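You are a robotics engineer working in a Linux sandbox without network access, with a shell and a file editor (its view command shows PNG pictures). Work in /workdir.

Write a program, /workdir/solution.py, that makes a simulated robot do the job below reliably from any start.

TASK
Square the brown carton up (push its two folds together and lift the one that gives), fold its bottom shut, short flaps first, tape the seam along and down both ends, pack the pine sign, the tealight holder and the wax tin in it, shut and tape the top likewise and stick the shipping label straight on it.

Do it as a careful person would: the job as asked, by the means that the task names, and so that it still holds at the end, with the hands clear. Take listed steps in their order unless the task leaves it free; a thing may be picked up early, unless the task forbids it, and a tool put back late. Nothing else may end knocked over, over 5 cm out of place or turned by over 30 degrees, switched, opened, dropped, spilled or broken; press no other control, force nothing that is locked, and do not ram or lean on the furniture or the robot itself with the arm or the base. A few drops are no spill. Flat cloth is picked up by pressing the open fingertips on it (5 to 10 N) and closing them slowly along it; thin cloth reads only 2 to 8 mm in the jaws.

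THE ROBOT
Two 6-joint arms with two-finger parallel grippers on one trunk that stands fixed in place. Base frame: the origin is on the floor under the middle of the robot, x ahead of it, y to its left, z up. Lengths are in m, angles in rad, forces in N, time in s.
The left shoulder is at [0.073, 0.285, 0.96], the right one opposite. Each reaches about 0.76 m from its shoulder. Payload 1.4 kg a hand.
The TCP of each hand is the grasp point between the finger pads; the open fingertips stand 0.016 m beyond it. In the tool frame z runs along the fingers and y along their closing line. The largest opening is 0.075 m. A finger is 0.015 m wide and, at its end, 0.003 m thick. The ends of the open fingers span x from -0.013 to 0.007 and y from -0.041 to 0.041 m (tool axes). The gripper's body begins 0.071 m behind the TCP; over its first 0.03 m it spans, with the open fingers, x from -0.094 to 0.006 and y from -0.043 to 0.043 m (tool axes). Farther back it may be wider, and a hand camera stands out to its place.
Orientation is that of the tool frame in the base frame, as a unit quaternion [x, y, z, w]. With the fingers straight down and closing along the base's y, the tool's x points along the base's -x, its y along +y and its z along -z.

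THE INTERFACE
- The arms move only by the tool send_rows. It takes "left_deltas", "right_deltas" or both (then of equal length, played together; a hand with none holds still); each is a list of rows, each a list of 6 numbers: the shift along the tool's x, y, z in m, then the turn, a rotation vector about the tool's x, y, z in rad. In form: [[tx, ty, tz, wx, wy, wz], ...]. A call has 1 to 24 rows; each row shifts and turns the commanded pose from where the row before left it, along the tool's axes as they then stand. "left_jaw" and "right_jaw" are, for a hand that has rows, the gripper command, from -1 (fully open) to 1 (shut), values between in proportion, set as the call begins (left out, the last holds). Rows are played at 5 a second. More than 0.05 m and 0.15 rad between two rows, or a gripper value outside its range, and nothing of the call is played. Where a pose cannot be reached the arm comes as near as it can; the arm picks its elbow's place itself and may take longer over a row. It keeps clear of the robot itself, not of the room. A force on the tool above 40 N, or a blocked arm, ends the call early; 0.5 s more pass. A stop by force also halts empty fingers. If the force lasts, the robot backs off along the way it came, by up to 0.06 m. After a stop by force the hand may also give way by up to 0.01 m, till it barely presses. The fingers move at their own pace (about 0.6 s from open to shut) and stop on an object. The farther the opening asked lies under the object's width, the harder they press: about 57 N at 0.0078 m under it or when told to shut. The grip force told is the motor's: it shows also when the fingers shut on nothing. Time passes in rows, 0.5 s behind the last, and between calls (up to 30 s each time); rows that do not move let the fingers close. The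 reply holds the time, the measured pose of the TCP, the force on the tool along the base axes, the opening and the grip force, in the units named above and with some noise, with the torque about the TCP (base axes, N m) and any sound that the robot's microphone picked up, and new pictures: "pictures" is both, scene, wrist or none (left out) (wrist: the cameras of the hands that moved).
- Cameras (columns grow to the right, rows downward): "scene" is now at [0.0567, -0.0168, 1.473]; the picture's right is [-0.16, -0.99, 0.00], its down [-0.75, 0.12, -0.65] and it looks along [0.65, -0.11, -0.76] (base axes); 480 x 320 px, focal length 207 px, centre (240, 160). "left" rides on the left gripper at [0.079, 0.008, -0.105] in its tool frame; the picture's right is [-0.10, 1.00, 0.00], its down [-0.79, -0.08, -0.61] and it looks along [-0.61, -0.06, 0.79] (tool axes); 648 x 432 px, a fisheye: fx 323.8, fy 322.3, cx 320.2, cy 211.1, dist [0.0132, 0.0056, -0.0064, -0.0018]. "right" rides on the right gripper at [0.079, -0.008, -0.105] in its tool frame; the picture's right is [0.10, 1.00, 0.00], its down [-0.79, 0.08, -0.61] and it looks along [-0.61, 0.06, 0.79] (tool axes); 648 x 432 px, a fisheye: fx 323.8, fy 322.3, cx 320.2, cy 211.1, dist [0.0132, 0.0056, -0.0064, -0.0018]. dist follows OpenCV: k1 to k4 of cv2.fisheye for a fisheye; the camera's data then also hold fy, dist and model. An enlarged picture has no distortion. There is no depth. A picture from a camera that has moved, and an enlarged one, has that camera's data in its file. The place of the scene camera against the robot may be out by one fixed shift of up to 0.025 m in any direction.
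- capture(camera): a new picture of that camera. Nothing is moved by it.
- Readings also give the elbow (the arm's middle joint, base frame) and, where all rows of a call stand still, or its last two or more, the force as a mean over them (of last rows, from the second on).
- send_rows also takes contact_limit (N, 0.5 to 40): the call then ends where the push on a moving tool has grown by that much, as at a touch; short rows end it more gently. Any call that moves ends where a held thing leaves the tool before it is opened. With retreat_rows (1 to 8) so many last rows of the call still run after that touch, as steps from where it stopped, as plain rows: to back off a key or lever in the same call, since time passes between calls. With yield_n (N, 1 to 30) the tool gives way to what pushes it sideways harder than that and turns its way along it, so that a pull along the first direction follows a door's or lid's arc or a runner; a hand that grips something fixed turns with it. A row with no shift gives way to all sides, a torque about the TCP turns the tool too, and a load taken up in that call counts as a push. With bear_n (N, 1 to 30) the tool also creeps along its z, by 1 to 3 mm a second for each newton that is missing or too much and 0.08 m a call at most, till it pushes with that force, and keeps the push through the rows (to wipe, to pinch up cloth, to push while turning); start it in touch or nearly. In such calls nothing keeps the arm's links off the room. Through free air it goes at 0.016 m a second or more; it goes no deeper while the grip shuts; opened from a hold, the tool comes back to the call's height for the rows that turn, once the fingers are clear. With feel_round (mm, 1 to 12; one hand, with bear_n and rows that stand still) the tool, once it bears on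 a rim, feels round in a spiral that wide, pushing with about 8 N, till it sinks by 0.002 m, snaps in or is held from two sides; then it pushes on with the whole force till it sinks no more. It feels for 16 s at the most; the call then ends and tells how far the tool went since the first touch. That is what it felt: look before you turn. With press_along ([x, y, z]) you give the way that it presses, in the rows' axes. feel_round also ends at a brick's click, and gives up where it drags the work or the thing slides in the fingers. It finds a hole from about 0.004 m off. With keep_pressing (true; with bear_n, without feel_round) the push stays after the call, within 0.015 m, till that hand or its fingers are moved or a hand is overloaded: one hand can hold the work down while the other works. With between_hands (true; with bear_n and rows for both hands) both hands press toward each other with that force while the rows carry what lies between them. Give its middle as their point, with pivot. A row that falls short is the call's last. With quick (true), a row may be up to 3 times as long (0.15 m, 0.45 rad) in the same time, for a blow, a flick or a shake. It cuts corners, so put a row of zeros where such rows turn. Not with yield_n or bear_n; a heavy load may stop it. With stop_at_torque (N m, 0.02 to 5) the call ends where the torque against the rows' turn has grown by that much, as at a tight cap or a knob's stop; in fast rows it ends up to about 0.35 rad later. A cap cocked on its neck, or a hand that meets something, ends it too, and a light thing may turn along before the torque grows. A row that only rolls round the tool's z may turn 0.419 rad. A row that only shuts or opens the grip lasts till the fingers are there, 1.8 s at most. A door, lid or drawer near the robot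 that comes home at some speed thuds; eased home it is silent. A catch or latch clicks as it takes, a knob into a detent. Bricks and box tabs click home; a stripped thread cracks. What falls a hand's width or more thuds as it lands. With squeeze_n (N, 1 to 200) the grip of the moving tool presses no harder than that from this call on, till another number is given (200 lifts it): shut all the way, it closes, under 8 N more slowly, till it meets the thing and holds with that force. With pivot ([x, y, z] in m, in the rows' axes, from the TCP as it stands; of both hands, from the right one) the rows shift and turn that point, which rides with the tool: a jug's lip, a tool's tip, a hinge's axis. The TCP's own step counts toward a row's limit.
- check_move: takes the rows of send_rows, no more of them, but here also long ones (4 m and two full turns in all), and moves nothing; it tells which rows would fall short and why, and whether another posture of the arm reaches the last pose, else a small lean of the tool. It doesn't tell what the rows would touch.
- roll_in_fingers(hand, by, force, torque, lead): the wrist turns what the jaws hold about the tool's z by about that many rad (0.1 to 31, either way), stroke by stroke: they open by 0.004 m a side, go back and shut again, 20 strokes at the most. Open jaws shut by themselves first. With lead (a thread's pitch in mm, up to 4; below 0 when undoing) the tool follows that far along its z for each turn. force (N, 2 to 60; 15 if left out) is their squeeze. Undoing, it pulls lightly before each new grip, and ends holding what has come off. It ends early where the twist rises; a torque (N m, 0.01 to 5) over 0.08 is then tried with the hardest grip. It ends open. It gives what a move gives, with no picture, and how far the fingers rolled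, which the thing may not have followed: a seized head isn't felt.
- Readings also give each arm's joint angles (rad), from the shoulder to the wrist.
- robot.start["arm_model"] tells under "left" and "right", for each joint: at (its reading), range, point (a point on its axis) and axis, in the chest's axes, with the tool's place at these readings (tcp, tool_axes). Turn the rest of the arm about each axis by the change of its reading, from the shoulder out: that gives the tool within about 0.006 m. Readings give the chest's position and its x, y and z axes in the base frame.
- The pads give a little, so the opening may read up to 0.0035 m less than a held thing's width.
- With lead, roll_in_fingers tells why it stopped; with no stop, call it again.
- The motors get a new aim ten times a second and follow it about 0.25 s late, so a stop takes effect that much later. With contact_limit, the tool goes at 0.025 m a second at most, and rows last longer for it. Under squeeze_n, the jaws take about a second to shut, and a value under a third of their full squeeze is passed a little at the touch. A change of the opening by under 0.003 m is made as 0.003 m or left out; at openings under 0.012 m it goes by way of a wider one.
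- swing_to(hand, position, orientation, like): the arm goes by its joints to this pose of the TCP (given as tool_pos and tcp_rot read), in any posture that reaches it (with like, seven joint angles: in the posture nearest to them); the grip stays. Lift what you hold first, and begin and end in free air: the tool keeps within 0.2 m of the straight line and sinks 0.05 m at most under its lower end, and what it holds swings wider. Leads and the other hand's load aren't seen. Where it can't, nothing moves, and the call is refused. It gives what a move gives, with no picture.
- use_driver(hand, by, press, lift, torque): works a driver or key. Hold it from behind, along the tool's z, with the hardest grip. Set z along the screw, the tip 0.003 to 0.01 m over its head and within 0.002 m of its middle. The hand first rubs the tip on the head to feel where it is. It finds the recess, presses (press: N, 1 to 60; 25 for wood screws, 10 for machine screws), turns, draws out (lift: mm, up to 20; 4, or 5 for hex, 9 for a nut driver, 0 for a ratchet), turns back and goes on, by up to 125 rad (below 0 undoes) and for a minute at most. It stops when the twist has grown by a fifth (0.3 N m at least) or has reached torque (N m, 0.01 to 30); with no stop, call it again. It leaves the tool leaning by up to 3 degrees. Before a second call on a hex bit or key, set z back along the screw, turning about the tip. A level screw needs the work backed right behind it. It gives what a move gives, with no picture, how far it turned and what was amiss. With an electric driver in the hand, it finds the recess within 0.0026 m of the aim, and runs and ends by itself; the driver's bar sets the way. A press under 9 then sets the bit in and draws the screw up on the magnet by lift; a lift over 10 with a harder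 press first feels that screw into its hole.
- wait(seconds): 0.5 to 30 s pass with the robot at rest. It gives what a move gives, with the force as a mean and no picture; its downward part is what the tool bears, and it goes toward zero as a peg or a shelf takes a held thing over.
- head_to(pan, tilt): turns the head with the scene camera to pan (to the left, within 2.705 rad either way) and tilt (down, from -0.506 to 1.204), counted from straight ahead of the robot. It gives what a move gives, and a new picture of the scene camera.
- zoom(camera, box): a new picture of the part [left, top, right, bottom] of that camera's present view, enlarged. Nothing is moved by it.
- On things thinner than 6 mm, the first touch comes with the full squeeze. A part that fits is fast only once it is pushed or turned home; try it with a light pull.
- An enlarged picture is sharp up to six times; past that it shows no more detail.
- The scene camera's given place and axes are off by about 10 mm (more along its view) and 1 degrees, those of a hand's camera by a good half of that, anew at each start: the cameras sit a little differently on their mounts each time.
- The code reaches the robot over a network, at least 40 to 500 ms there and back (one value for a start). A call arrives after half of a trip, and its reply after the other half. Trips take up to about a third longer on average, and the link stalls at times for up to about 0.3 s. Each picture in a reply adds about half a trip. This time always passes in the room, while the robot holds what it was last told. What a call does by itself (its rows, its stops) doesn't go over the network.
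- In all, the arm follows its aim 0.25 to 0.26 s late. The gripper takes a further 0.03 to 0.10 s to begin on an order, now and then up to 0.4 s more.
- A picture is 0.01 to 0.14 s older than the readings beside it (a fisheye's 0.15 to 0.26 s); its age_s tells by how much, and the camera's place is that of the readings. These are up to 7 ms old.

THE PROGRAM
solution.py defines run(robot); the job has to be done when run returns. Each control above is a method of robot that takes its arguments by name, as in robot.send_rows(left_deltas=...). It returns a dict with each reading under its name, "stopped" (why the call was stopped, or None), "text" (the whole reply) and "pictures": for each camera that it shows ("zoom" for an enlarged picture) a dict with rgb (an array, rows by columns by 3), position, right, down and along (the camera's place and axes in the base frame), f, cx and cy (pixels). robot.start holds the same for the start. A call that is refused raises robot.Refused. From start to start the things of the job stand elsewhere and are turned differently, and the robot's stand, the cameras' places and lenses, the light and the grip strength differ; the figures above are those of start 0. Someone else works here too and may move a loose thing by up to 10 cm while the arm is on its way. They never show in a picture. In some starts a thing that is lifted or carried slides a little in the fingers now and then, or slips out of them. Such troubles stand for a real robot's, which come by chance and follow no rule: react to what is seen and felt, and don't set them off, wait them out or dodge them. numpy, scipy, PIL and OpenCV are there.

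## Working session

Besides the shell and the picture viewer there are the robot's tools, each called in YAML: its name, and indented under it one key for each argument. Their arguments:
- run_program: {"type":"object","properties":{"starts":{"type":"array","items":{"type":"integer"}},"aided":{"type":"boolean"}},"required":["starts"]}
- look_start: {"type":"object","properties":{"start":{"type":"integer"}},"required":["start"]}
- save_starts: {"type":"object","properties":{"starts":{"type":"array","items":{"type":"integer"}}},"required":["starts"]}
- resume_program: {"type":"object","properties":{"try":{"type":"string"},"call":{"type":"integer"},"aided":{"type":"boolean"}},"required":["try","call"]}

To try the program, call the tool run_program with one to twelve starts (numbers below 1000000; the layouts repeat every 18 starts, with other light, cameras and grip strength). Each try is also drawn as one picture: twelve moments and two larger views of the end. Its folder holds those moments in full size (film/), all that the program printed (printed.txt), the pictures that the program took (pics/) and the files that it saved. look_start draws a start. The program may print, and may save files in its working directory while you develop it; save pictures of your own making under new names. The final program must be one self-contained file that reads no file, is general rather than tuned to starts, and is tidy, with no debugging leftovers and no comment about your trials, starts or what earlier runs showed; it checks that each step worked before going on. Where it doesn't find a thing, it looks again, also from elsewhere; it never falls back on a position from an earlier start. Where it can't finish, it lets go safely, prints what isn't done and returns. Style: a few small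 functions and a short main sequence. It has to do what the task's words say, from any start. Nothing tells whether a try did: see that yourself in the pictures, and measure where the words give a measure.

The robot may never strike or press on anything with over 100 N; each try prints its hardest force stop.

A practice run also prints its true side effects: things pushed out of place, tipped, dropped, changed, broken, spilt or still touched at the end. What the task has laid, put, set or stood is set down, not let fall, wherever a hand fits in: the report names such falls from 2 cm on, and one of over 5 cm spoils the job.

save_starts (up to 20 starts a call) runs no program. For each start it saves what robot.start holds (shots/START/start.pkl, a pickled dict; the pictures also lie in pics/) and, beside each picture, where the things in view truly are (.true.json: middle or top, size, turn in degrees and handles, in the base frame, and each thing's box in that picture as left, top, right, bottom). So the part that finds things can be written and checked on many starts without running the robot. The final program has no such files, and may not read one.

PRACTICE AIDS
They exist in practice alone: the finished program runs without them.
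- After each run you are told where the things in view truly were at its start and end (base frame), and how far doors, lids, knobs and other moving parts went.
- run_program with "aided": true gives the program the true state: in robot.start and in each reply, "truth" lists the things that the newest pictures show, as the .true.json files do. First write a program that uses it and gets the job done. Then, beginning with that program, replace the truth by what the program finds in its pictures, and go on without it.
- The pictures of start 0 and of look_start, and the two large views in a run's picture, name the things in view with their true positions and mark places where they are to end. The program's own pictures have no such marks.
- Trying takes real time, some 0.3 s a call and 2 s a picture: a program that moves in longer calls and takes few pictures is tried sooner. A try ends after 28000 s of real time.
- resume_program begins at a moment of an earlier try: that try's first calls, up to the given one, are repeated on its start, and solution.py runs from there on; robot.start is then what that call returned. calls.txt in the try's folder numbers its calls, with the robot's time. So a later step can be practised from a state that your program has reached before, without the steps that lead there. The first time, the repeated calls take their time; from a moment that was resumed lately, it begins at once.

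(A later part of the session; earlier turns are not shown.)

run_program:
  starts: [378,380,382,384,385,387,388,389,391,392,393,395]
  aided: true

```text
start 378: the program ran to its end; ended at 1367 s after 841 calls; force stops 0; side effects: order holder was dropped, not set down; tealight holder was let fall 14 cm into its place; picture: runs/247_start378/film.png
truly, at the start (base frame, m): pine sign middle [0.582, -0.487, 0.764], turned -94.0 degrees; brown carton inside top [0.386, -0.092, 0.818], turned -93.0 degrees; tealight holder middle [0.458, -0.525, 0.775], turned -100.0 degrees; wax tin middle [0.468, -0.427, 0.769], turned -96.0 degrees; shipping label middle [0.628, 0.351, 0.83], turned -87.0 degrees; brown carton left bottom flap middle [0.347, -0.06, 0.748], turned to 0.0 degrees (shut 90.0, open 0.0); brown carton front bottom flap middle [0.341, -0.09, 0.742], turned to 0.0 degrees (shut 90.0, open 0.0); brown carton left wall middle [0.432, -0.064, 0.748], turned to 2.0 degrees (shut 90.0, open 0.0); brown carton back bottom flap middle [0.334, -0.239, 0.751], turned to 0.0 degrees (shut 90.0, open 0.0); brown carton left top flap middle [0.516, -0.068, 0.748], turned to 0.0 degrees (shut 90.0, open 0.0); brown carton right bottom flap middle [0.337, -0.27, 0.744], turned to -0.0 degrees (shut 90.0, open 0.0); brown carton back wall middle [0.423, -0.244, 0.751], turned to 178.0 degrees (shut 90.0, open 0.0); brown carton back top flap middle [0.512, -0.248, 0.751], turned to 0.0 degrees (shut 90.0, open 0.0); red tape gun middle [0.562, 0.208, 0.784], turned 3.0 degrees; red work board middle [0.513, -0.48, 0.747], turned -96.0 degrees
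truly, at the end (base frame, m): brown carton middle [0.466, -0.073, 0.792], turned -89.0 degrees; pine sign middle [0.422, -0.077, 0.757], turned 88.0 degrees; tealight holder middle [0.578, -0.359, 0.768], turned -86.0 degrees; wax tin middle [0.42, -0.075, 0.78], turned 123.0 degrees; red tape gun middle [0.451, 0.398, 0.784], turned -80.0 degrees; brown carton right top flap middle [0.391, -0.197, 0.873], turned to -27.1 degrees (shut 90.0, open 0.0); red work board middle [0.513, -0.48, 0.747], turned -96.0 degrees; brown carton right wall middle [0.391, -0.18, 0.792], turned to 91.1 degrees (shut 90.0, open 0.0); brown carton back top flap middle [0.313, -0.072, 0.881], turned to 0.9 degrees (shut 90.0, open 0.0)
truly, parts that move: brown carton left bottom flap turns from 90 (shut) to 0 (open) degrees: 0 at the start, -43.8 to 171.1 on the way, 89.8 at the end; brown carton front bottom flap turns from 90 (shut) to 0 (open) degrees: 0 at the start, -2.1 to 90.6 on the way, 90.1 at the end; brown carton left wall turns from 90 (shut) to 0 (open) degrees: 2 at the start, 2 to 135 on the way, 91.1 at the end; brown carton back bottom flap turns from 90 (shut) to 0 (open) degrees: 0 at the start, -13.7 to 90.5 on the way, 90 at the end; brown carton left top flap turns from 90 (shut) to 0 (open) degrees: 0 at the start, -69.7 to 0.4 on the way, -26.3 at the end; brown carton right bottom flap turns from 90 (shut) to 0 (open) degrees: -0 at the start, -44.5 to 171.5 on the way, 89.8 at the end; brown carton back wall turns from 90 (shut) to 0 (open) degrees: 178 at the start, 45 to 178 on the way, 88.9 at the end; brown carton back top flap turns from 90 (shut) to 0 (open) degrees: 0 at the start, -1.2 to 1.9 on the way, 0.9 at the end
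DONE to step 8 #399
pine: D12 #427 D10 #481 [the fingers have come down on the ] #505 D4 #530 packed (34 2 17) tilt 0
teal: D15 #599 [the tealight holder is not found] #644 [the tealight holder is not found] #687 [the tealight holder is not found] FAILED
wax : D10 #752 D8 #776 D12 #816 packed (33 4 40) tilt 0

start 380: the program ran to its end; ended at 1276 s after 777 calls; force stops 0; side effects: none; picture: runs/247_start380/film.png
truly, at the start (base frame, m): pine sign middle [0.388, -0.5, 0.764], turned 94.0 degrees; brown carton inside top [0.382, -0.127, 0.818], turned -82.0 degrees; tealight holder middle [0.507, -0.446, 0.775], turned 88.0 degrees; wax tin middle [0.509, -0.544, 0.769], turned 92.0 degrees; shipping label middle [0.559, 0.344, 0.83], turned -91.0 degrees; brown carton back bottom flap middle [0.359, -0.282, 0.751], turned to 0.0 degrees (shut 90.0, open 0.0); brown carton left bottom flap middle [0.338, -0.103, 0.748], turned to 0.0 degrees (shut 90.0, open 0.0); brown carton back wall middle [0.447, -0.269, 0.751], turned to 178.0 degrees (shut 90.0, open 0.0); brown carton front bottom flap middle [0.338, -0.133, 0.742], turned to 0.0 degrees (shut 90.0, open 0.0); brown carton left wall middle [0.422, -0.091, 0.748], turned to 2.0 degrees (shut 90.0, open 0.0); brown carton back top flap middle [0.535, -0.257, 0.751], turned to 0.0 degrees (shut 90.0, open 0.0); brown carton left top flap middle [0.506, -0.079, 0.748], turned to 0.0 degrees (shut 90.0, open 0.0); red work board middle [0.458, -0.498, 0.747], turned 92.0 degrees; red tape gun middle [0.485, 0.205, 0.784], turned -1.0 degrees; black work board middle [0.493, 0.273, 0.747], turned -91.0 degrees
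truly, at the end (base frame, m): brown carton middle [0.461, -0.084, 0.792], turned -91.0 degrees; pine sign middle [0.42, -0.09, 0.757], turned -90.0 degrees; tealight holder middle [0.337, -0.081, 0.764], turned -92.0 degrees; wax tin middle [0.417, -0.081, 0.78], turned 78.0 degrees; shipping label middle [0.559, 0.344, 0.83], turned -91.0 degrees; red tape gun middle [0.379, 0.386, 0.784], turned -75.0 degrees; red work board middle [0.458, -0.497, 0.747], turned 92.0 degrees; brown carton right top flap middle [0.382, -0.204, 0.873], turned to -26.4 degrees (shut 90.0, open 0.0); brown carton right wall middle [0.383, -0.187, 0.792], turned to 92.3 degrees (shut 90.0, open 0.0); black work board middle [0.493, 0.273, 0.747], turned -91.0 degrees; brown carton back top flap middle [0.308, -0.075, 0.881], turned to 1.0 degrees (shut 90.0, open 0.0); label feeder middle [0.585, 0.344, 0.792], turned -91.0 degrees
truly, parts that move: brown carton back bottom flap turns from 90 (shut) to 0 (open) degrees: 0 at the start, -11.4 to 90.5 on the way, 90 at the end; brown carton left bottom flap turns from 90 (shut) to 0 (open) degrees: 0 at the start, -44.6 to 172 on the way, 89.8 at the end; brown carton back wall turns from 90 (shut) to 0 (open) degrees: 178 at the start, 45 to 178 on the way, 87.7 at the end; brown carton front bottom flap turns from 90 (shut) to 0 (open) degrees: 0 at the start, 0 to 90.5 on the way, 90.1 at the end; brown carton left wall turns from 90 (shut) to 0 (open) degrees: 2 at the start, 2 to 135 on the way, 92.3 at the end; brown carton back top flap turns from 90 (shut) to 0 (open) degrees: 0 at the start, -0.9 to 1.3 on the way, 1 at the end; brown carton left top flap turns from 90 (shut) to 0 (open) degrees: 0 at the start, -69.5 to 0.3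 on the way, -26.3 at the end; brown carton front top flap turns from 90 (shut) to 0 (open) degrees: 0 at the start, -3.7 to 6 on the way, -1.2 at the end
DONE to step 8 #393
pine: D4 #418 D9 #445 D7 #472 packed (36 -10 17) tilt 0
teal: D16 #523 [the arm was stopped: stopped in ro] #550 D6 #578 D6 #607 packed (-27 -2 24) tilt 0
wax : D14 #659 D5 #684 D16 #709 packed (35 -5 40) tilt 180

start 382: the program ran to its end; ended at 1511 s after 842 calls; force stops 0; side effects: order tin on the floor; order tin was dropped, not set down; picture: runs/247_start382/film.png
truly, at the start (base frame, m): pine sign middle [0.517, -0.491, 0.764], turned -33.0 degrees; brown carton inside top [0.453, -0.12, 0.818], turned -94.0 degrees; tealight holder middle [0.49, -0.618, 0.775], turned -39.0 degrees; wax tin middle [0.409, -0.562, 0.769], turned -35.0 degrees; shipping label middle [0.588, 0.34, 0.83], turned -95.0 degrees; brown carton left bottom flap middle [0.415, -0.087, 0.748], turned to 0.0 degrees (shut 90.0, open 0.0); brown carton front bottom flap middle [0.409, -0.117, 0.742], turned to 0.0 degrees (shut 90.0, open 0.0); brown carton left wall middle [0.499, -0.093, 0.748], turned to 2.0 degrees (shut 90.0, open 0.0); brown carton back bottom flap middle [0.399, -0.266, 0.751], turned to 0.0 degrees (shut 90.0, open 0.0); red work board middle [0.477, -0.548, 0.747], turned -35.0 degrees; red tape gun middle [0.504, 0.207, 0.784], turned -5.0 degrees; brown carton left top flap middle [0.584, -0.099, 0.748], turned to 0.0 degrees (shut 90.0, open 0.0); brown carton right bottom flap middle [0.4, -0.297, 0.744], turned to -0.0 degrees (shut 90.0, open 0.0); brown carton back wall middle [0.487, -0.272, 0.751], turned to 178.0 degrees (shut 90.0, open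 0.0); black work board middle [0.516, 0.274, 0.747], turned -95.0 degrees
truly, at the end (base frame, m): brown carton middle [0.513, 0.025, 0.792], turned -91.0 degrees; pine sign middle [0.471, 0.025, 0.757], turned 89.0 degrees; tealight holder middle [0.401, 0.025, 0.764], turned 88.0 degrees; wax tin middle [-1.215, 0.112, 0.028], turned 38.0 degrees; shipping label middle [0.588, 0.34, 0.83], turned -95.0 degrees; red tape gun middle [0.418, 0.41, 0.784], turned -79.0 degrees; red work board middle [0.477, -0.548, 0.747], turned -35.0 degrees; brown carton left top flap middle [0.438, 0.151, 0.873], turned to -26.9 degrees (shut 90.0, open 0.0)
truly, parts that move: brown carton left bottom flap turns from 90 (shut) to 0 (open) degrees: 0 at the start, -43.7 to 172 on the way, 89.9 at the end; brown carton front bottom flap turns from 90 (shut) to 0 (open) degrees: 0 at the start, -0.2 to 90.7 on the way, 90.2 at the end; brown carton left wall turns from 90 (shut) to 0 (open) degrees: 2 at the start, 2 to 135 on the way, 90.5 at the end; brown carton back bottom flap turns from 90 (shut) to 0 (open) degrees: 0 at the start, -13.6 to 90.5 on the way, 89.8 at the end; brown carton left top flap turns from 90 (shut) to 0 (open) degrees: 0 at the start, -69.9 to 0.1 on the way, -26.9 at the end; brown carton right bottom flap turns from 90 (shut) to 0 (open) degrees: -0 at the start, -43.3 to 168.7 on the way, 89.9 at the end; brown carton back wall turns from 90 (shut) to 0 (open) degrees: 178 at the start, 45 to 178 on the way, 89.5 at the end; brown carton front top flap turns from 90 (shut) to 0 (open) degrees: 0 at the start, -4.3 to 2.7 on the way, -2.4 at the end
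DONE to step 8 #402
pine: D14 #462 D6 #488 D3 #516 packed (37 7 17) tilt 0
teal: D16 #584 D6 #610 D10 #636 packed (-31 5 24) tilt 180
wax : D4 #684 D6 #709 [the wax tin is not found] #752 [the wax tin is not found] #797 [the wax tin is not found] FAILED

start 384: the program ran to its end; ended at 1440 s after 938 calls; force stops 0; side effects: none; picture: runs/247_start384/film.png
truly, at the start (base frame, m): pine sign middle [0.512, -0.523, 0.764], turned -168.0 degrees; brown carton inside top [0.466, 0.028, 0.818], turned -107.0 degrees; tealight holder middle [0.442, -0.414, 0.775], turned -174.0 degrees; wax tin middle [0.538, -0.396, 0.769], turned -170.0 degrees; shipping label middle [0.646, 0.452, 0.83], turned -87.0 degrees; brown carton back bottom flap middle [0.38, -0.102, 0.751], turned to 0.0 degrees (shut 90.0, open 0.0); brown carton back wall middle [0.464, -0.128, 0.751], turned to 178.0 degrees (shut 90.0, open 0.0); brown carton front bottom flap middle [0.424, 0.041, 0.742], turned to 0.0 degrees (shut 90.0, open 0.0); brown carton left bottom flap middle [0.437, 0.069, 0.748], turned to 0.0 degrees (shut 90.0, open 0.0); brown carton back top flap middle [0.549, -0.155, 0.751], turned to 0.0 degrees (shut 90.0, open 0.0); brown carton left wall middle [0.518, 0.044, 0.748], turned to 2.0 degrees (shut 90.0, open 0.0); red work board middle [0.5, -0.454, 0.747], turned -170.0 degrees; brown carton front top flap middle [0.594, -0.011, 0.742], turned to 0.0 degrees (shut 90.0, open 0.0); brown carton left top flap middle [0.599, 0.019, 0.748], turned to 0.0 degrees (shut 90.0, open 0.0)
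truly, at the end (base frame, m): brown carton middle [0.472, -0.076, 0.792], turned -90.0 degrees; pine sign middle [0.429, -0.051, 0.757], turned -94.0 degrees; brown carton inside top [0.396, -0.077, 0.748], turned -90.0 degrees; tealight holder middle [0.355, -0.08, 0.763], turned -3.0 degrees; wax tin middle [0.424, -0.08, 0.78], turned 49.0 degrees; red tape gun middle [0.474, 0.491, 0.784], turned -70.0 degrees; brown carton right top flap middle [0.397, -0.201, 0.873], turned to -26.9 degrees (shut 90.0, open 0.0); red work board middle [0.498, -0.455, 0.747], turned -169.0 degrees; brown carton right wall middle [0.396, -0.183, 0.792], turned to 90.0 degrees (shut 90.0, open 0.0); brown carton back top flap middle [0.319, -0.077, 0.881], turned to 1.1 degrees (shut 90.0, open 0.0)
truly, parts that move: brown carton back bottom flap turns from 90 (shut) to 0 (open) degrees: 0 at the start, -11.5 to 90.6 on the way, 90 at the end; brown carton back wall turns from 90 (shut) to 0 (open) degrees: 178 at the start, 45 to 178 on the way, 90 at the end; brown carton front bottom flap turns from 90 (shut) to 0 (open) degrees: 0 at the start, 0 to 90.6 on the way, 90.3 at the end; brown carton left bottom flap turns from 90 (shut) to 0 (open) degrees: 0 at the start, -44 to 172 on the way, 90 at the end; brown carton back top flap turns from 90 (shut) to 0 (open) degrees: 0 at the start, -2 to 1.4 on the way, 1.1 at the end; brown carton left wall turns from 90 (shut) to 0 (open) degrees: 2 at the start, 2 to 135 on the way, 90 at the end; brown carton front top flap turns from 90 (shut) to 0 (open) degrees: 0 at the start, -4.9 to 4.8 on the way, -1.3 at the end; brown carton left top flap turns from 90 (shut) to 0 (open) degrees: 0 at the start, -68.8 to 4.1 on the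 way, -26.1 at the end
#7 T look_round>survey>take_stock>board: the red board is not found
DONE to step 8 #428
pine: D16 #457 D11 #522 [the fingers have come down on the ] #549 D3 #576 packed (33 24 17) tilt 0
teal: [the arm was stopped: stopped in ro] #645 [the arm was stopped: stopped in ro] #674 D4 #701 D3 #727 D6 #755 packed (-28 -2 23) tilt 0
wax : D2 #804 D15 #831 D11 #868 packed (30 -5 40) tilt 0

start 385: the program ran to its end; ended at 1237 s after 681 calls; force stops 7, the hardest at 40 N; side effects: order holder on the floor; order holder was dropped, not set down; picture: runs/247_start385/film.png
truly, at the start (base frame, m): pine sign middle [0.495, -0.566, 0.764], turned 175.0 degrees; brown carton inside top [0.409, -0.025, 0.818], turned -86.0 degrees; tealight holder middle [0.461, -0.44, 0.775], turned 169.0 degrees; wax tin middle [0.558, -0.453, 0.769], turned 173.0 degrees; shipping label middle [0.563, 0.333, 0.83], turned -93.0 degrees; brown carton left bottom flap middle [0.367, 0.003, 0.748], turned to 0.0 degrees (shut 90.0, open 0.0); brown carton front bottom flap middle [0.365, -0.028, 0.742], turned to 0.0 degrees (shut 90.0, open 0.0); brown carton back bottom flap middle [0.375, -0.177, 0.751], turned to 0.0 degrees (shut 90.0, open 0.0); brown carton left wall middle [0.452, 0.008, 0.748], turned to 2.0 degrees (shut 90.0, open 0.0); brown carton back wall middle [0.464, -0.171, 0.751], turned to 178.0 degrees (shut 90.0, open 0.0); red tape gun middle [0.484, 0.197, 0.784], turned -3.0 degrees; red work board middle [0.504, -0.496, 0.747], turned 173.0 degrees; brown carton left top flap middle [0.537, 0.014, 0.748], turned to 0.0 degrees (shut 90.0, open 0.0); brown carton back top flap middle [0.553, -0.166, 0.751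], turned to 0.0 degrees (shut 90.0, open 0.0); black work board middle [0.494, 0.264, 0.747], turned -93.0 degrees
truly, at the end (base frame, m): brown carton middle [0.485, -0.078, 0.792], turned -90.0 degrees; pine sign middle [0.442, -0.078, 0.757], turned -92.0 degrees; brown carton inside top [0.408, -0.078, 0.748], turned -90.0 degrees; tealight holder middle [-0.166, -0.379, 0.026], turned -83.0 degrees; wax tin middle [0.444, -0.079, 0.78], turned 41.0 degrees; shipping label middle [0.563, 0.333, 0.83], turned -93.0 degrees; red tape gun middle [0.399, 0.393, 0.784], turned -74.0 degrees; brown carton right top flap middle [0.409, -0.203, 0.873], turned to -28.4 degrees (shut 90.0, open 0.0); red work board middle [0.504, -0.496, 0.747], turned 173.0 degrees; brown carton right wall middle [0.408, -0.185, 0.792], turned to 90.1 degrees (shut 90.0, open 0.0); black work board middle [0.494, 0.264, 0.747], turned -93.0 degrees; brown carton back top flap middle [0.332, -0.078, 0.881], turned to 1.1 degrees (shut 90.0, open 0.0)
truly, parts that move: brown carton left bottom flap turns from 90 (shut) to 0 (open) degrees: 0 at the start, -44.2 to 172 on the way, 89.9 at the end; brown carton front bottom flap turns from 90 (shut) to 0 (open) degrees: 0 at the start, 0 to 90.6 on the way, 90.2 at the end; brown carton back bottom flap turns from 90 (shut) to 0 (open) degrees: 0 at the start, -11.1 to 90.7 on the way, 90.1 at the end; brown carton left wall turns from 90 (shut) to 0 (open) degrees: 2 at the start, 2 to 135 on the way, 90.1 at the end; brown carton back wall turns from 90 (shut) to 0 (open) degrees: 178 at the start, 45 to 178 on the way, 89.9 at the end; brown carton left top flap turns from 90 (shut) to 0 (open) degrees: 0 at the start, -69.2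 to 0 on the way, -26.6 at the end; brown carton back top flap turns from 90 (shut) to 0 (open) degrees: 0 at the start, 0 to 2 on the way, 1.1 at the end; brown carton front top flap turns from 90 (shut) to 0 (open) degrees: 0 at the start, -2.9 to 4.5 on the way, -1.4 at the end
DONE to step 8 #379
pine: D2 #403 D12 [the arm was stopped: stopped in ro] #439 D2 #464 packed (35 2 17) tilt 0
teal: packed (-575 -300 -714) tilt 90
wax : D14 #535 [the arm was stopped: out of reach] #555 D10 #580 D12 #638 packed (38 1 40) tilt 0

start 387: the program ran to its end; ended at 1204 s after 776 calls; force stops 0; side effects: none; picture: runs/247_start387/film.png
truly, at the start (base frame, m): pine sign middle [0.41, -0.355, 0.764], turned 16.0 degrees; brown carton inside top [0.332, -0.01, 0.818], turned -88.0 degrees; tealight holder middle [0.489, -0.459, 0.775], turned 10.0 degrees; wax tin middle [0.394, -0.484, 0.769], turned 14.0 degrees; shipping label middle [0.566, 0.392, 0.83], turned -89.0 degrees; brown carton left bottom flap middle [0.29, 0.019, 0.748], turned to 0.0 degrees (shut 90.0, open 0.0); brown carton front bottom flap middle [0.288, -0.012, 0.742], turned to 0.0 degrees (shut 90.0, open 0.0); brown carton left wall middle [0.375, 0.022, 0.748], turned to 2.0 degrees (shut 90.0, open 0.0); brown carton back bottom flap middle [0.293, -0.161, 0.751], turned to 0.0 degrees (shut 90.0, open 0.0); brown carton back wall middle [0.381, -0.158, 0.751], turned to 178.0 degrees (shut 90.0, open 0.0); brown carton left top flap middle [0.46, 0.024, 0.748], turned to 0.0 degrees (shut 90.0, open 0.0); brown carton front top flap middle [0.465, -0.006, 0.742], turned to 0.0 degrees (shut 90.0, open 0.0); brown carton back top flap middle [0.47, -0.155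, 0.751], turned to 0.0 degrees (shut 90.0, open 0.0); red work board middle [0.428, -0.423, 0.747], turned 14.0 degrees; red tape gun middle [0.496, 0.252, 0.784], turned 1.0 degrees; black work board middle [0.502, 0.319, 0.747], turned -89.0 degrees
truly, at the end (base frame, m): brown carton middle [0.459, -0.084, 0.792], turned -90.0 degrees; pine sign middle [0.416, -0.078, 0.757], turned 84.0 degrees; tealight holder middle [0.346, -0.076, 0.766], turned -96.0 degrees; wax tin middle [0.416, -0.082, 0.78], turned -146.0 degrees; red tape gun middle [0.39, 0.439, 0.784], turned -70.0 degrees; red work board middle [0.428, -0.423, 0.747], turned 14.0 degrees; brown carton right top flap middle [0.381, -0.206, 0.873], turned to -27.7 degrees (shut 90.0, open 0.0); brown carton right wall middle [0.382, -0.188, 0.792], turned to 91.7 degrees (shut 90.0, open 0.0); black work board middle [0.502, 0.319, 0.747], turned -89.0 degrees; brown carton back top flap middle [0.306, -0.079, 0.881], turned to 1.0 degrees (shut 90.0, open 0.0); label feeder middle [0.592, 0.393, 0.792], turned -89.0 degrees
truly, parts that move: brown carton left bottom flap turns from 90 (shut) to 0 (open) degrees: 0 at the start, -44 to 172 on the way, 89.9 at the end; brown carton front bottom flap turns from 90 (shut) to 0 (open) degrees: 0 at the start, -1.5 to 90.5 on the way, 90.3 at the end; brown carton left wall turns from 90 (shut) to 0 (open) degrees: 2 at the start, 2 to 135 on the way, 91.7 at the end; brown carton back bottom flap turns from 90 (shut) to 0 (open) degrees: 0 at the start, -14.7 to 90.4 on the way, 89.9 at the end; brown carton back wall turns from 90 (shut) to 0 (open) degrees: 178 at the start, 45 to 178 on the way, 88.3 at the end; brown carton left top flap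 turns from 90 (shut) to 0 (open) degrees: 0 at the start, -69.4 to 0 on the way, -26.1 at the end; brown carton front top flap turns from 90 (shut) to 0 (open) degrees: 0 at the start, -1.9 to 2.6 on the way, -0.2 at the end; brown carton back top flap turns from 90 (shut) to 0 (open) degrees: 0 at the start, -1.5 to 1.9 on the way, 1 at the end
DONE to step 8 #363
pine: [the fingers have come down on the ] #384 D16 #422 D2 #478 D14 #523 packed (31 0 17) tilt 0
teal: D4 #573 [the arm was stopped: stopped in ro] #600 D10 #626 D8 #652 packed (-28 1 26) tilt 4
wax : D7 #701 D6 #726 D13 #751 packed (33 -5 40) tilt 0

start 388: the program ran to its end; ended at 1198 s after 723 calls; force stops 0; side effects: order tin was dropped, not set down; picture: runs/247_start388/film.png
truly, at the start (base frame, m): pine sign middle [0.325, -0.369, 0.764], turned 123.0 degrees; brown carton inside top [0.357, 0.189, 0.818], turned -96.0 degrees; tealight holder middle [0.402, -0.265, 0.775], turned 117.0 degrees; wax tin middle [0.452, -0.349, 0.769], turned 121.0 degrees; shipping label middle [0.493, 0.548, 0.83], turned -93.0 degrees; brown carton left bottom flap middle [0.32, 0.223, 0.748], turned to 0.0 degrees (shut 90.0, open 0.0); brown carton left wall middle [0.405, 0.214, 0.748], turned to 2.0 degrees (shut 90.0, open 0.0); brown carton front bottom flap middle [0.313, 0.194, 0.742], turned to 0.0 degrees (shut 90.0, open 0.0); red tape gun middle [0.414, 0.412, 0.784], turned -3.0 degrees; red work board middle [0.385, -0.334, 0.747], turned 121.0 degrees; brown carton left top flap middle [0.489, 0.205, 0.748], turned to 0.0 degrees (shut 90.0, open 0.0); brown carton front top flap middle [0.49, 0.175, 0.742], turned to 0.0 degrees (shut 90.0, open 0.0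); black work board middle [0.424, 0.48, 0.747], turned -93.0 degrees; brown carton back bottom flap middle [0.297, 0.045, 0.751], turned to 0.0 degrees (shut 90.0, open 0.0); brown carton back wall middle [0.386, 0.035, 0.751], turned to 178.0 degrees (shut 90.0, open 0.0); brown carton right bottom flap middle [0.298, 0.014, 0.744], turned to -0.0 degrees (shut 90.0, open 0.0)
truly, at the end (base frame, m): brown carton middle [0.453, 0.057, 0.792], turned -91.0 degrees; pine sign middle [0.412, 0.061, 0.757], turned -93.0 degrees; tealight holder middle [0.352, 0.064, 0.77], turned -5.0 degrees; wax tin middle [0.662, -0.107, 0.757], turned -125.0 degrees; red tape gun middle [0.34, 0.499, 0.784], turned -59.0 degrees; black work board middle [0.424, 0.48, 0.747], turned -93.0 degrees; red work board middle [0.385, -0.333, 0.747], turned 121.0 degrees; brown carton left top flap middle [0.379, 0.185, 0.873], turned to -26.3 degrees (shut 90.0, open 0.0); brown carton left wall middle [0.378, 0.168, 0.792], turned to 91.9 degrees (shut 90.0, open 0.0); brown carton back top flap middle [0.3, 0.065, 0.881], turned to 1.0 degrees (shut 90.0, open 0.0)
truly, parts that move: brown carton left bottom flap turns from 90 (shut) to 0 (open) degrees: 0 at the start, -44.1 to 172 on the way, 89.7 at the end; brown carton left wall turns from 90 (shut) to 0 (open) degrees: 2 at the start, 2 to 135 on the way, 91.9 at the end; brown carton front bottom flap turns from 90 (shut) to 0 (open) degrees: 0 at the start, -1.1 to 90.5 on the way, 90 at the end; brown carton left top flap turns from 90 (shut) to 0 (open) degrees: 0 at the start, -69.4 to 0.4 on the way, -26.3 at the end; brown carton front top flap turns from 90 (shut) to 0 (open) degrees: 0 at the start, -2.4 to 6.4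 on the way, -0.7 at the end; brown carton back bottom flap turns from 90 (shut) to 0 (open) degrees: 0 at the start, -6.7 to 90.5 on the way, 90 at the end; brown carton back wall turns from 90 (shut) to 0 (open) degrees: 178 at the start, 45 to 178 on the way, 88.1 at the end; brown carton right bottom flap turns from 90 (shut) to 0 (open) degrees: -0 at the start, -44 to 172 on the way, 89.7 at the end
DONE to step 8 #362
pine: D11 #388 D5 #415 D5 #442 packed (32 -2 17) tilt 0
teal: D5 #505 D6 #548 D16 #591 packed (-24 -2 30) tilt 90
wax : D7 #640 D6 #665 packed (285 -177 17) tilt 0

start 389: the program ran to its end; ended at 1707 s after 882 calls; force stops 1, the hardest at 40 N; side effects: order holder was dropped, not set down; tealight holder was let fall 20 cm into its place; picture: runs/247_start389/film.png
truly, at the start (base frame, m): pine sign middle [0.487, -0.344, 0.764], turned -94.0 degrees; brown carton inside top [0.356, 0.029, 0.818], turned -97.0 degrees; tealight holder middle [0.362, -0.38, 0.775], turned -100.0 degrees; wax tin middle [0.373, -0.283, 0.769], turned -96.0 degrees; shipping label middle [0.54, 0.426, 0.83], turned -86.0 degrees; brown carton left bottom flap middle [0.319, 0.064, 0.748], turned to 0.0 degrees (shut 90.0, open 0.0); brown carton front bottom flap middle [0.312, 0.035, 0.742], turned to 0.0 degrees (shut 90.0, open 0.0); brown carton back wall middle [0.382, -0.125, 0.751], turned to 178.0 degrees (shut 90.0, open 0.0); brown carton back bottom flap middle [0.294, -0.114, 0.751], turned to 0.0 degrees (shut 90.0, open 0.0); brown carton left wall middle [0.404, 0.054, 0.748], turned to 2.0 degrees (shut 90.0, open 0.0); red work board middle [0.418, -0.336, 0.747], turned -96.0 degrees; brown carton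 back top flap middle [0.47, -0.135, 0.751], turned to 0.0 degrees (shut 90.0, open 0.0); brown carton left top flap middle [0.488, 0.044, 0.748], turned to 0.0 degrees (shut 90.0, open 0.0); brown carton front top flap middle [0.488, 0.013, 0.742], turned to 0.0 degrees (shut 90.0, open 0.0); red tape gun middle [0.479, 0.281, 0.784], turned 4.0 degrees; black work board middle [0.481, 0.349, 0.747], turned -86.0 degrees
truly, at the end (base frame, m): brown carton middle [0.464, -0.07, 0.792], turned -92.0 degrees; pine sign middle [0.418, -0.1, 0.757], turned 83.0 degrees; tealight holder middle [0.572, -0.376, 0.767], turned 173.0 degrees; wax tin middle [0.418, -0.08, 0.781], turned 62.0 degrees; red tape gun middle [0.362, 0.437, 0.784], turned -69.0 degrees; red work board middle [0.418, -0.336, 0.747], turned -96.0 degrees; brown carton right top flap middle [0.385, -0.195, 0.874], turned to -27.9 degrees (shut 90.0, open 0.0); black work board middle [0.481, 0.349, 0.747], turned -86.0 degrees; brown carton right wall middle [0.384, -0.177, 0.793], turned to 87.9 degrees (shut 90.0, open 0.0); brown carton back top flap middle [0.312, -0.07, 0.883], turned to 1.1 degrees (shut 90.0, open 0.0)
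truly, parts that move: brown carton left bottom flap turns from 90 (shut) to 0 (open) degrees: 0 at the start, -43.4 to 172 on the way, 89.8 at the end; brown carton front bottom flap turns from 90 (shut) to 0 (open) degrees: 0 at the start, -0.6 to 90.6 on the way, 90.1 at the end; brown carton back wall turns from 90 (shut) to 0 (open) degrees: 178 at the start, 45 to 178 on the way, 92.1 at the end; brown carton back bottom flap turns from 90 (shut) to 0 (open) degrees: 0 at the start, -9.9 to 90.6 on the way, 89.5 at the end; brown carton left wall turns from 90 (shut) to 0 (open) degrees: 2 at the start, 2 to 135 on the way, 87.9 at the end; brown carton back top flap turns from 90 (shut) to 0 (open) degrees: 0 at the start, 0 to 2 on the way, 1.1 at the end; brown carton left top flap turns from 90 (shut) to 0 (open) degrees: 0 at the start, -69.4 to 1.6 on the way, -26.9 at the end; brown carton front top flap turns from 90 (shut) to 0 (open) degrees: 0 at the start, -3.8 to 3.8 on the way, -1.4 at the end
#143 T square_up>lay_out>play>play>play: the arm was stopped: stopped in row 4 (right hand): the force on the tool passed its limit at 40 N (the readin
DONE to step 8 #409
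pine: D14 #435 D13 #494 [the pine sign is not found] #539 D6 #591 packed (31 -28 17) tilt 0
teal: D9 #682 packed (187 -407 27) tilt 18
wax : D8 #762 D4 #785 D13 #825 packed (31 -6 41) tilt 1

start 391: the program ran to its end; ended at 1493 s after 958 calls; force stops 0; side effects: order sign was dropped, not set down; order tin was dropped, not set down; pine sign was let fall 22 cm into its place; tealight holder was let fall 3 cm into its place; wax tin was let fall 7 cm into its place; picture: runs/247_start391/film.png
truly, at the start (base frame, m): pine sign middle [0.571, -0.465, 0.764], turned -73.0 degrees; brown carton inside top [0.408, 0.0, 0.818], turned -80.0 degrees; tealight holder middle [0.469, -0.545, 0.775], turned -79.0 degrees; wax tin middle [0.443, -0.451, 0.769], turned -75.0 degrees; shipping label middle [0.629, 0.382, 0.83], turned -92.0 degrees; brown carton left bottom flap middle [0.363, 0.023, 0.748], turned to 0.0 degrees (shut 90.0, open 0.0); brown carton front bottom flap middle [0.365, -0.008, 0.742], turned to 0.0 degrees (shut 90.0, open 0.0); brown carton back bottom flap middle [0.391, -0.155, 0.751], turned to 0.0 degrees (shut 90.0, open 0.0); brown carton left wall middle [0.447, 0.037, 0.748], turned to 2.0 degrees (shut 90.0, open 0.0); brown carton back wall middle [0.478, -0.14, 0.751], turned to 178.0 degrees (shut 90.0, open 0.0); brown carton back top flap middle [0.566, -0.125, 0.751], turned to 0.0 degrees (shut 90.0, open 0.0); brown carton left top flap middle [0.531, 0.052, 0.748], turned to 0.0 degrees (shut 90.0, open 0.0); red work board middle [0.504, -0.484, 0.747], turned -75.0 degrees; brown carton front top flap middle [0.54, 0.023, 0.742], turned to 0.0 degrees (shut 90.0, open 0.0); red tape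 gun middle [0.553, 0.245, 0.784], turned -2.0 degrees; carton leaflet middle [0.741, -0.085, 0.873], turned -89.0 degrees
truly, at the end (base frame, m): brown carton middle [0.467, 0.022, 0.792], turned -91.0 degrees; pine sign middle [0.515, -0.347, 0.759], turned -15.0 degrees; tealight holder middle [0.527, -0.471, 0.781], turned -166.0 degrees; wax tin middle [0.484, -0.49, 0.783], turned -80.0 degrees; shipping label middle [0.629, 0.382, 0.83], turned -92.0 degrees; red tape gun middle [0.469, 0.438, 0.784], turned -83.0 degrees; red work board middle [0.504, -0.484, 0.747], turned -75.0 degrees; brown carton left top flap middle [0.391, 0.146, 0.873], turned to -26.6 degrees (shut 90.0, open 0.0); brown carton left wall middle [0.391, 0.129, 0.792], turned to 89.7 degrees (shut 90.0, open 0.0)
truly, parts that move: brown carton left bottom flap turns from 90 (shut) to 0 (open) degrees: 0 at the start, -44.7 to 172 on the way, 90.9 at the end; brown carton front bottom flap turns from 90 (shut) to 0 (open) degrees: 0 at the start, -1.4 to 90.8 on the way, 90.4 at the end; brown carton back bottom flap turns from 90 (shut) to 0 (open) degrees: 0 at the start, -13.1 to 90.7 on the way, 90 at the end; brown carton left wall turns from 90 (shut) to 0 (open) degrees: 2 at the start, 2 to 135 on the way, 89.7 at the end; brown carton back wall turns from 90 (shut) to 0 (open) degrees: 178 at the start, 45 to 178 on the way, 90.3 at the end; brown carton back top flap turns from 90 (shut) to 0 (open) degrees: 0 at the start, -0.1 to 2.3 on the way, 1.1 at the end; brown carton left top flap turns from 90 (shut) to 0 (open) degrees: 0 at the start, -70.1 to 0.1 on the way, -26.6 at the end; brown carton front top flap turns from 90 (shut) to 0 (open) degrees: 0 at the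 start, -2.9 to 7.7 on the way, -1.5 at the end
#344 T seal>play>play>play: the arm was stopped: stopped in row 3 (left hand): the held thing left the tool; the commanded pose is now the
DONE to step 8 #481
pine: D14 #507 D4 #533 D8 #560 [the fingers have come down on the ] #582 [the fingers have come down on the ] #604 [the fingers have come down on the ] FAILED
teal: D14 #650 D5 #676 [the tealight holder is not found] #721 [the tealight holder is not found] #764 [the tealight holder is not found] FAILED
wax : D12 #829 [the wax tin is not found] #872 [the wax tin is not found] #915 [the wax tin is not found] FAILED

start 392: the program ran to its end; ended at 1423 s after 817 calls; force stops 0; side effects: order sign was dropped, not set down; pine sign was let fall 27 cm into its place; picture: runs/247_start392/film.png
truly, at the start (base frame, m): pine sign middle [0.267, -0.421, 0.764], turned 57.0 degrees; brown carton inside top [0.285, -0.005, 0.818], turned -90.0 degrees; tealight holder middle [0.394, -0.45, 0.775], turned 51.0 degrees; wax tin middle [0.337, -0.53, 0.769], turned 55.0 degrees; shipping label middle [0.405, 0.357, 0.83], turned -90.0 degrees; brown carton left bottom flap middle [0.245, 0.025, 0.748], turned to 0.0 degrees (shut 90.0, open 0.0); brown carton left wall middle [0.33, 0.025, 0.748], turned to 2.0 degrees (shut 90.0, open 0.0); brown carton front bottom flap middle [0.241, -0.005, 0.742], turned to 0.0 degrees (shut 90.0, open 0.0); brown carton back wall middle [0.33, -0.155, 0.751], turned to 178.0 degrees (shut 90.0, open 0.0); brown carton back bottom flap middle [0.241, -0.155, 0.751], turned to 0.0 degrees (shut 90.0, open 0.0); brown carton left top flap middle [0.415, 0.025, 0.748], turned to 0.0 degrees (shut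 90.0, open 0.0); brown carton back top flap middle [0.419, -0.155, 0.751], turned to 0.0 degrees (shut 90.0, open 0.0); brown carton front top flap middle [0.419, -0.005, 0.742], turned to 0.0 degrees (shut 90.0, open 0.0); red tape gun middle [0.333, 0.217, 0.784], turned 0.0 degrees; red work board middle [0.324, -0.462, 0.747], turned 55.0 degrees; black work board middle [0.34, 0.285, 0.747], turned -90.0 degrees
truly, at the end (base frame, m): brown carton middle [0.424, -0.086, 0.792], turned -91.0 degrees; pine sign middle [0.363, -0.075, 0.757], turned 89.0 degrees; tealight holder middle [0.294, -0.075, 0.77], turned -91.0 degrees; wax tin middle [0.379, -0.078, 0.78], turned 143.0 degrees; shipping label middle [0.405, 0.357, 0.83], turned -90.0 degrees; red work board middle [0.324, -0.462, 0.747], turned 55.0 degrees; red tape gun middle [0.269, 0.333, 0.784], turned -95.0 degrees; label feeder middle [0.431, 0.357, 0.792], turned -90.0 degrees; black work board middle [0.34, 0.285, 0.747], turned -90.0 degrees; brown carton right top flap middle [0.344, -0.206, 0.873], turned to -28.1 degrees (shut 90.0, open 0.0); brown carton right wall middle [0.345, -0.188, 0.792], turned to 92.2 degrees (shut 90.0, open 0.0); brown carton back top flap middle [0.271, -0.077, 0.881], turned to 1.0 degrees (shut 90.0, open 0.0); brown carton right bottom flap middle [0.347, -0.15, 0.746], turned to 89.9 degrees (shut 90.0, open 0.0)
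truly, parts that move: brown carton left bottom flap turns from 90 (shut) to 0 (open) degrees: 0 at the start, -44.1 to 172 on the way, 89.9 at the end; brown carton left wall turns from 90 (shut) to 0 (open) degrees: 2 at the start, 2 to 135 on the way, 92.2 at the end; brown carton front bottom flap turns from 90 (shut) to 0 (open) degrees: 0 at the start, 0 to 90.5 on the way, 90.2 at the end; brown carton back wall turns from 90 (shut) to 0 (open) degrees: 178 at the start, 45 to 178 on the way, 87.8 at the end; brown carton back bottom flap turns from 90 (shut) to 0 (open) degrees: 0 at the start, -9.2 to 90.4 on the way, 90 at the end; brown carton left top flap turns from 90 (shut) to 0 (open) degrees: 0 at the start, -69.5 to 0.6 on the way, -26.5 at the end; brown carton back top flap turns from 90 (shut) to 0 (open) degrees: 0 at the start, -1.7 to 2.1 on the way, 1 at the end; brown carton front top flap turns from 90 (shut) to 0 (open) degrees: 0 at the start, -4.6 to 6.2 on the way, -2.7 at the end
#196 T turn_to>stand_up: the flap is not between the fingers
DONE to step 8 #464
pine: packed (19 0 17) tilt 180
teal: D16 #515 D8 #581 D6 #606 packed (-55 2 29) tilt 90
wax : D15 #679 D8 #708 D14 #737 packed (31 -1 40) tilt 180

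start 393: the program ran to its end; ended at 1378 s after 717 calls; force stops 0; side effects: order tin was dropped, not set down; wax tin was let fall 19 cm into its place; picture: runs/247_start393/film.png
truly, at the start (base frame, m): pine sign middle [0.345, -0.432, 0.764], turned 2.0 degrees; brown carton inside top [0.26, -0.012, 0.818], turned -92.0 degrees; tealight holder middle [0.395, -0.552, 0.775], turned -4.0 degrees; wax tin middle [0.297, -0.551, 0.769], turned 0.0 degrees; shipping label middle [0.42, 0.341, 0.83], turned -89.0 degrees; brown carton left wall middle [0.306, 0.016, 0.748], turned to 2.0 degrees (shut 90.0, open 0.0); brown carton left bottom flap middle [0.221, 0.019, 0.748], turned to 0.0 degrees (shut 90.0, open 0.0); brown carton front bottom flap middle [0.216, -0.011, 0.742], turned to 0.0 degrees (shut 90.0, open 0.0); brown carton left top flap middle [0.391, 0.013, 0.748], turned to 0.0 degrees (shut 90.0, open 0.0); red work board middle [0.345, -0.502, 0.747], turned 0.0 degrees; brown carton front top flap middle [0.394, -0.017, 0.742], turned to 0.0 degrees (shut 90.0, open 0.0); red tape gun middle [0.351, 0.2, 0.784], turned 1.0 degrees; brown carton back wall middle [0.299, -0.164, 0.751], turned to 178.0 degrees (shut 90.0, open 0.0); brown carton back bottom flap middle [0.211, -0.16, 0.751], turned to 0.0 degrees (shut 90.0, open 0.0); brown carton right top flap middle [0.383, -0.197, 0.744], turned to -0.0 degrees (shut 90.0, open 0.0); brown carton right wall middle [0.298, -0.194, 0.744], turned to 2.0 degrees (shut 90.0, open 0.0)
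truly, at the end (base frame, m): brown carton middle [0.406, 0.008, 0.792], turned -91.0 degrees; pine sign middle [0.364, 0.0, 0.757], turned 86.0 degrees; brown carton inside top [0.329, 0.01, 0.748], turned -91.0 degrees; tealight holder middle [0.304, 0.011, 0.764], turned -91.0 degrees; wax tin middle [0.428, -0.205, 0.754], turned 53.0 degrees; shipping label middle [0.42, 0.341, 0.83], turned -89.0 degrees; red work board middle [0.345, -0.502, 0.747], turned 0.0 degrees; red tape gun middle [0.27, 0.345, 0.784], turned -90.0 degrees; label feeder middle [0.446, 0.342, 0.792], turned -89.0 degrees; black work board middle [0.356, 0.268, 0.747], turned -89.0 degrees; brown carton left top flap middle [0.333, 0.137, 0.873], turned to -26.9 degrees (shut 90.0, open 0.0); brown carton left wall middle [0.331, 0.12, 0.793], turned to 92.2 degrees (shut 90.0, open 0.0)
truly, parts that move: brown carton left wall turns from 90 (shut) to 0 (open) degrees: 2 at the start, 2 to 135 on the way, 92.2 at the end; brown carton left bottom flap turns from 90 (shut) to 0 (open) degrees: 0 at the start, -44.8 to 172 on the way, 90 at the end; brown carton front bottom flap turns from 90 (shut) to 0 (open) degrees: 0 at the start, 0 to 90.6 on the way, 90.3 at the end; brown carton left top flap turns from 90 (shut) to 0 (open) degrees: 0 at the start, -69.8 to 0.5 on the way, -26.9 at the end; brown carton front top flap turns from 90 (shut) to 0 (open) degrees: 0 at the start, -3 to 5 on the way, -1.2 at the end; brown carton back wall turns from 90 (shut) to 0 (open) degrees: 178 at the start, 45 to 178 on the way, 87.8 at the end; brown carton back bottom flap turns from 90 (shut) to 0 (open) degrees: 0 at the start, -6.1 to 90.4 on the way, 89.9 at the end; brown carton right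 top flap turns from 90 (shut) to 0 (open) degrees: -0 at the start, -69.8 to 0.1 on the way, -27.4 at the end
DONE to step 8 #391
pine: D5 #417 D7 #447 D2 #472 packed (32 -9 17) tilt 0
teal: D15 #522 D6 #551 D8 #580 packed (-27 -4 24) tilt 0
wax : D16 #629 [the fingers have come down on the ] #677 [the fingers have come down on the ] #697 [the fingers have come down on the ] FAILED

start 395: the program ran to its end; ended at 1602 s after 930 calls; force stops 0; side effects: order tin was dropped, not set down; picture: runs/247_start395/film.png
truly, at the start (base frame, m): pine sign middle [0.493, -0.445, 0.764], turned -91.0 degrees; brown carton inside top [0.297, 0.006, 0.818], turned -79.0 degrees; tealight holder middle [0.371, -0.49, 0.775], turned -97.0 degrees; wax tin middle [0.376, -0.392, 0.769], turned -93.0 degrees; shipping label middle [0.464, 0.365, 0.83], turned -91.0 degrees; brown carton left bottom flap middle [0.252, 0.028, 0.748], turned to 0.0 degrees (shut 90.0, open 0.0); brown carton front bottom flap middle [0.254, -0.002, 0.742], turned to 0.0 degrees (shut 90.0, open 0.0); brown carton left wall middle [0.335, 0.045, 0.748], turned to 2.0 degrees (shut 90.0, open 0.0); brown carton back bottom flap middle [0.283, -0.149, 0.751], turned to 0.0 degrees (shut 90.0, open 0.0); brown carton back wall middle [0.37, -0.132, 0.751], turned to 178.0 degrees (shut 90.0, open 0.0); brown carton left top flap middle [0.418, 0.061, 0.748], turned to 0.0 degrees (shut 90.0, open 0.0); brown carton front top flap middle [0.428, 0.032, 0.742], turned to 0.0 degrees (shut 90.0, open 0.0); brown carton back top flap middle [0.457, -0.115, 0.751], turned to 0.0 degrees (shut 90.0, open 0.0); red work board middle [0.424, -0.442, 0.747], turned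 -93.0 degrees; red tape gun middle [0.39, 0.226, 0.784], turned -1.0 degrees; carton leaflet middle [0.636, -0.088, 0.873], turned -88.0 degrees
truly, at the end (base frame, m): brown carton middle [0.459, 0.019, 0.792], turned -92.0 degrees; pine sign middle [0.414, 0.021, 0.757], turned 88.0 degrees; tealight holder middle [0.355, 0.021, 0.764], turned 87.0 degrees; wax tin middle [0.45, -0.368, 0.783], turned 103.0 degrees; shipping label middle [0.464, 0.365, 0.83], turned -91.0 degrees; red tape gun middle [0.304, 0.395, 0.784], turned -68.0 degrees; red work board middle [0.424, -0.442, 0.747], turned -93.0 degrees; black work board middle [0.398, 0.294, 0.747], turned -91.0 degrees; label feeder middle [0.49, 0.364, 0.792], turned -91.0 degrees; brown carton left top flap middle [0.386, 0.143, 0.874], turned to -26.8 degrees (shut 90.0, open 0.0); brown carton left wall middle [0.385, 0.126, 0.793], turned to 88.3 degrees (shut 90.0, open 0.0)
truly, parts that move: brown carton left bottom flap turns from 90 (shut) to 0 (open) degrees: 0 at the start, -44.4 to 172 on the way, 89.8 at the end; brown carton front bottom flap turns from 90 (shut) to 0 (open) degrees: 0 at the start, 0 to 90.5 on the way, 90.1 at the end; brown carton left wall turns from 90 (shut) to 0 (open) degrees: 2 at the start, 2 to 135 on the way, 88.3 at the end; brown carton back bottom flap turns from 90 (shut) to 0 (open) degrees: 0 at the start, -11 to 90.5 on the way, 89.7 at the end; brown carton back wall turns from 90 (shut) to 0 (open) degrees: 178 at the start, 45 to 178 on the way, 91.7 at the end; brown carton left top flap turns from 90 (shut) to 0 (open) degrees: 0 at the start, -69.4 to 0.3 on the way, -26.8 at the end; brown carton front top flap turns from 90 (shut) to 0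 (open) degrees: 0 at the start, -2.2 to 5.3 on the way, 1.3 at the end; brown carton back top flap turns from 90 (shut) to 0 (open) degrees: 0 at the start, 0 to 2.5 on the way, 1 at the end
DONE to step 8 #383
pine: D10 #409 D5 #436 D14 #463 packed (33 -4 17) tilt 0
teal: D16 #589 D7 #614 D9 #654 packed (-25 -4 24) tilt 0
wax : D14 #703 D12 #755 D16 #795 [the wax tin is not found] #842 [the wax tin is not found] #885 [the wax tin is not found] FAILED
```

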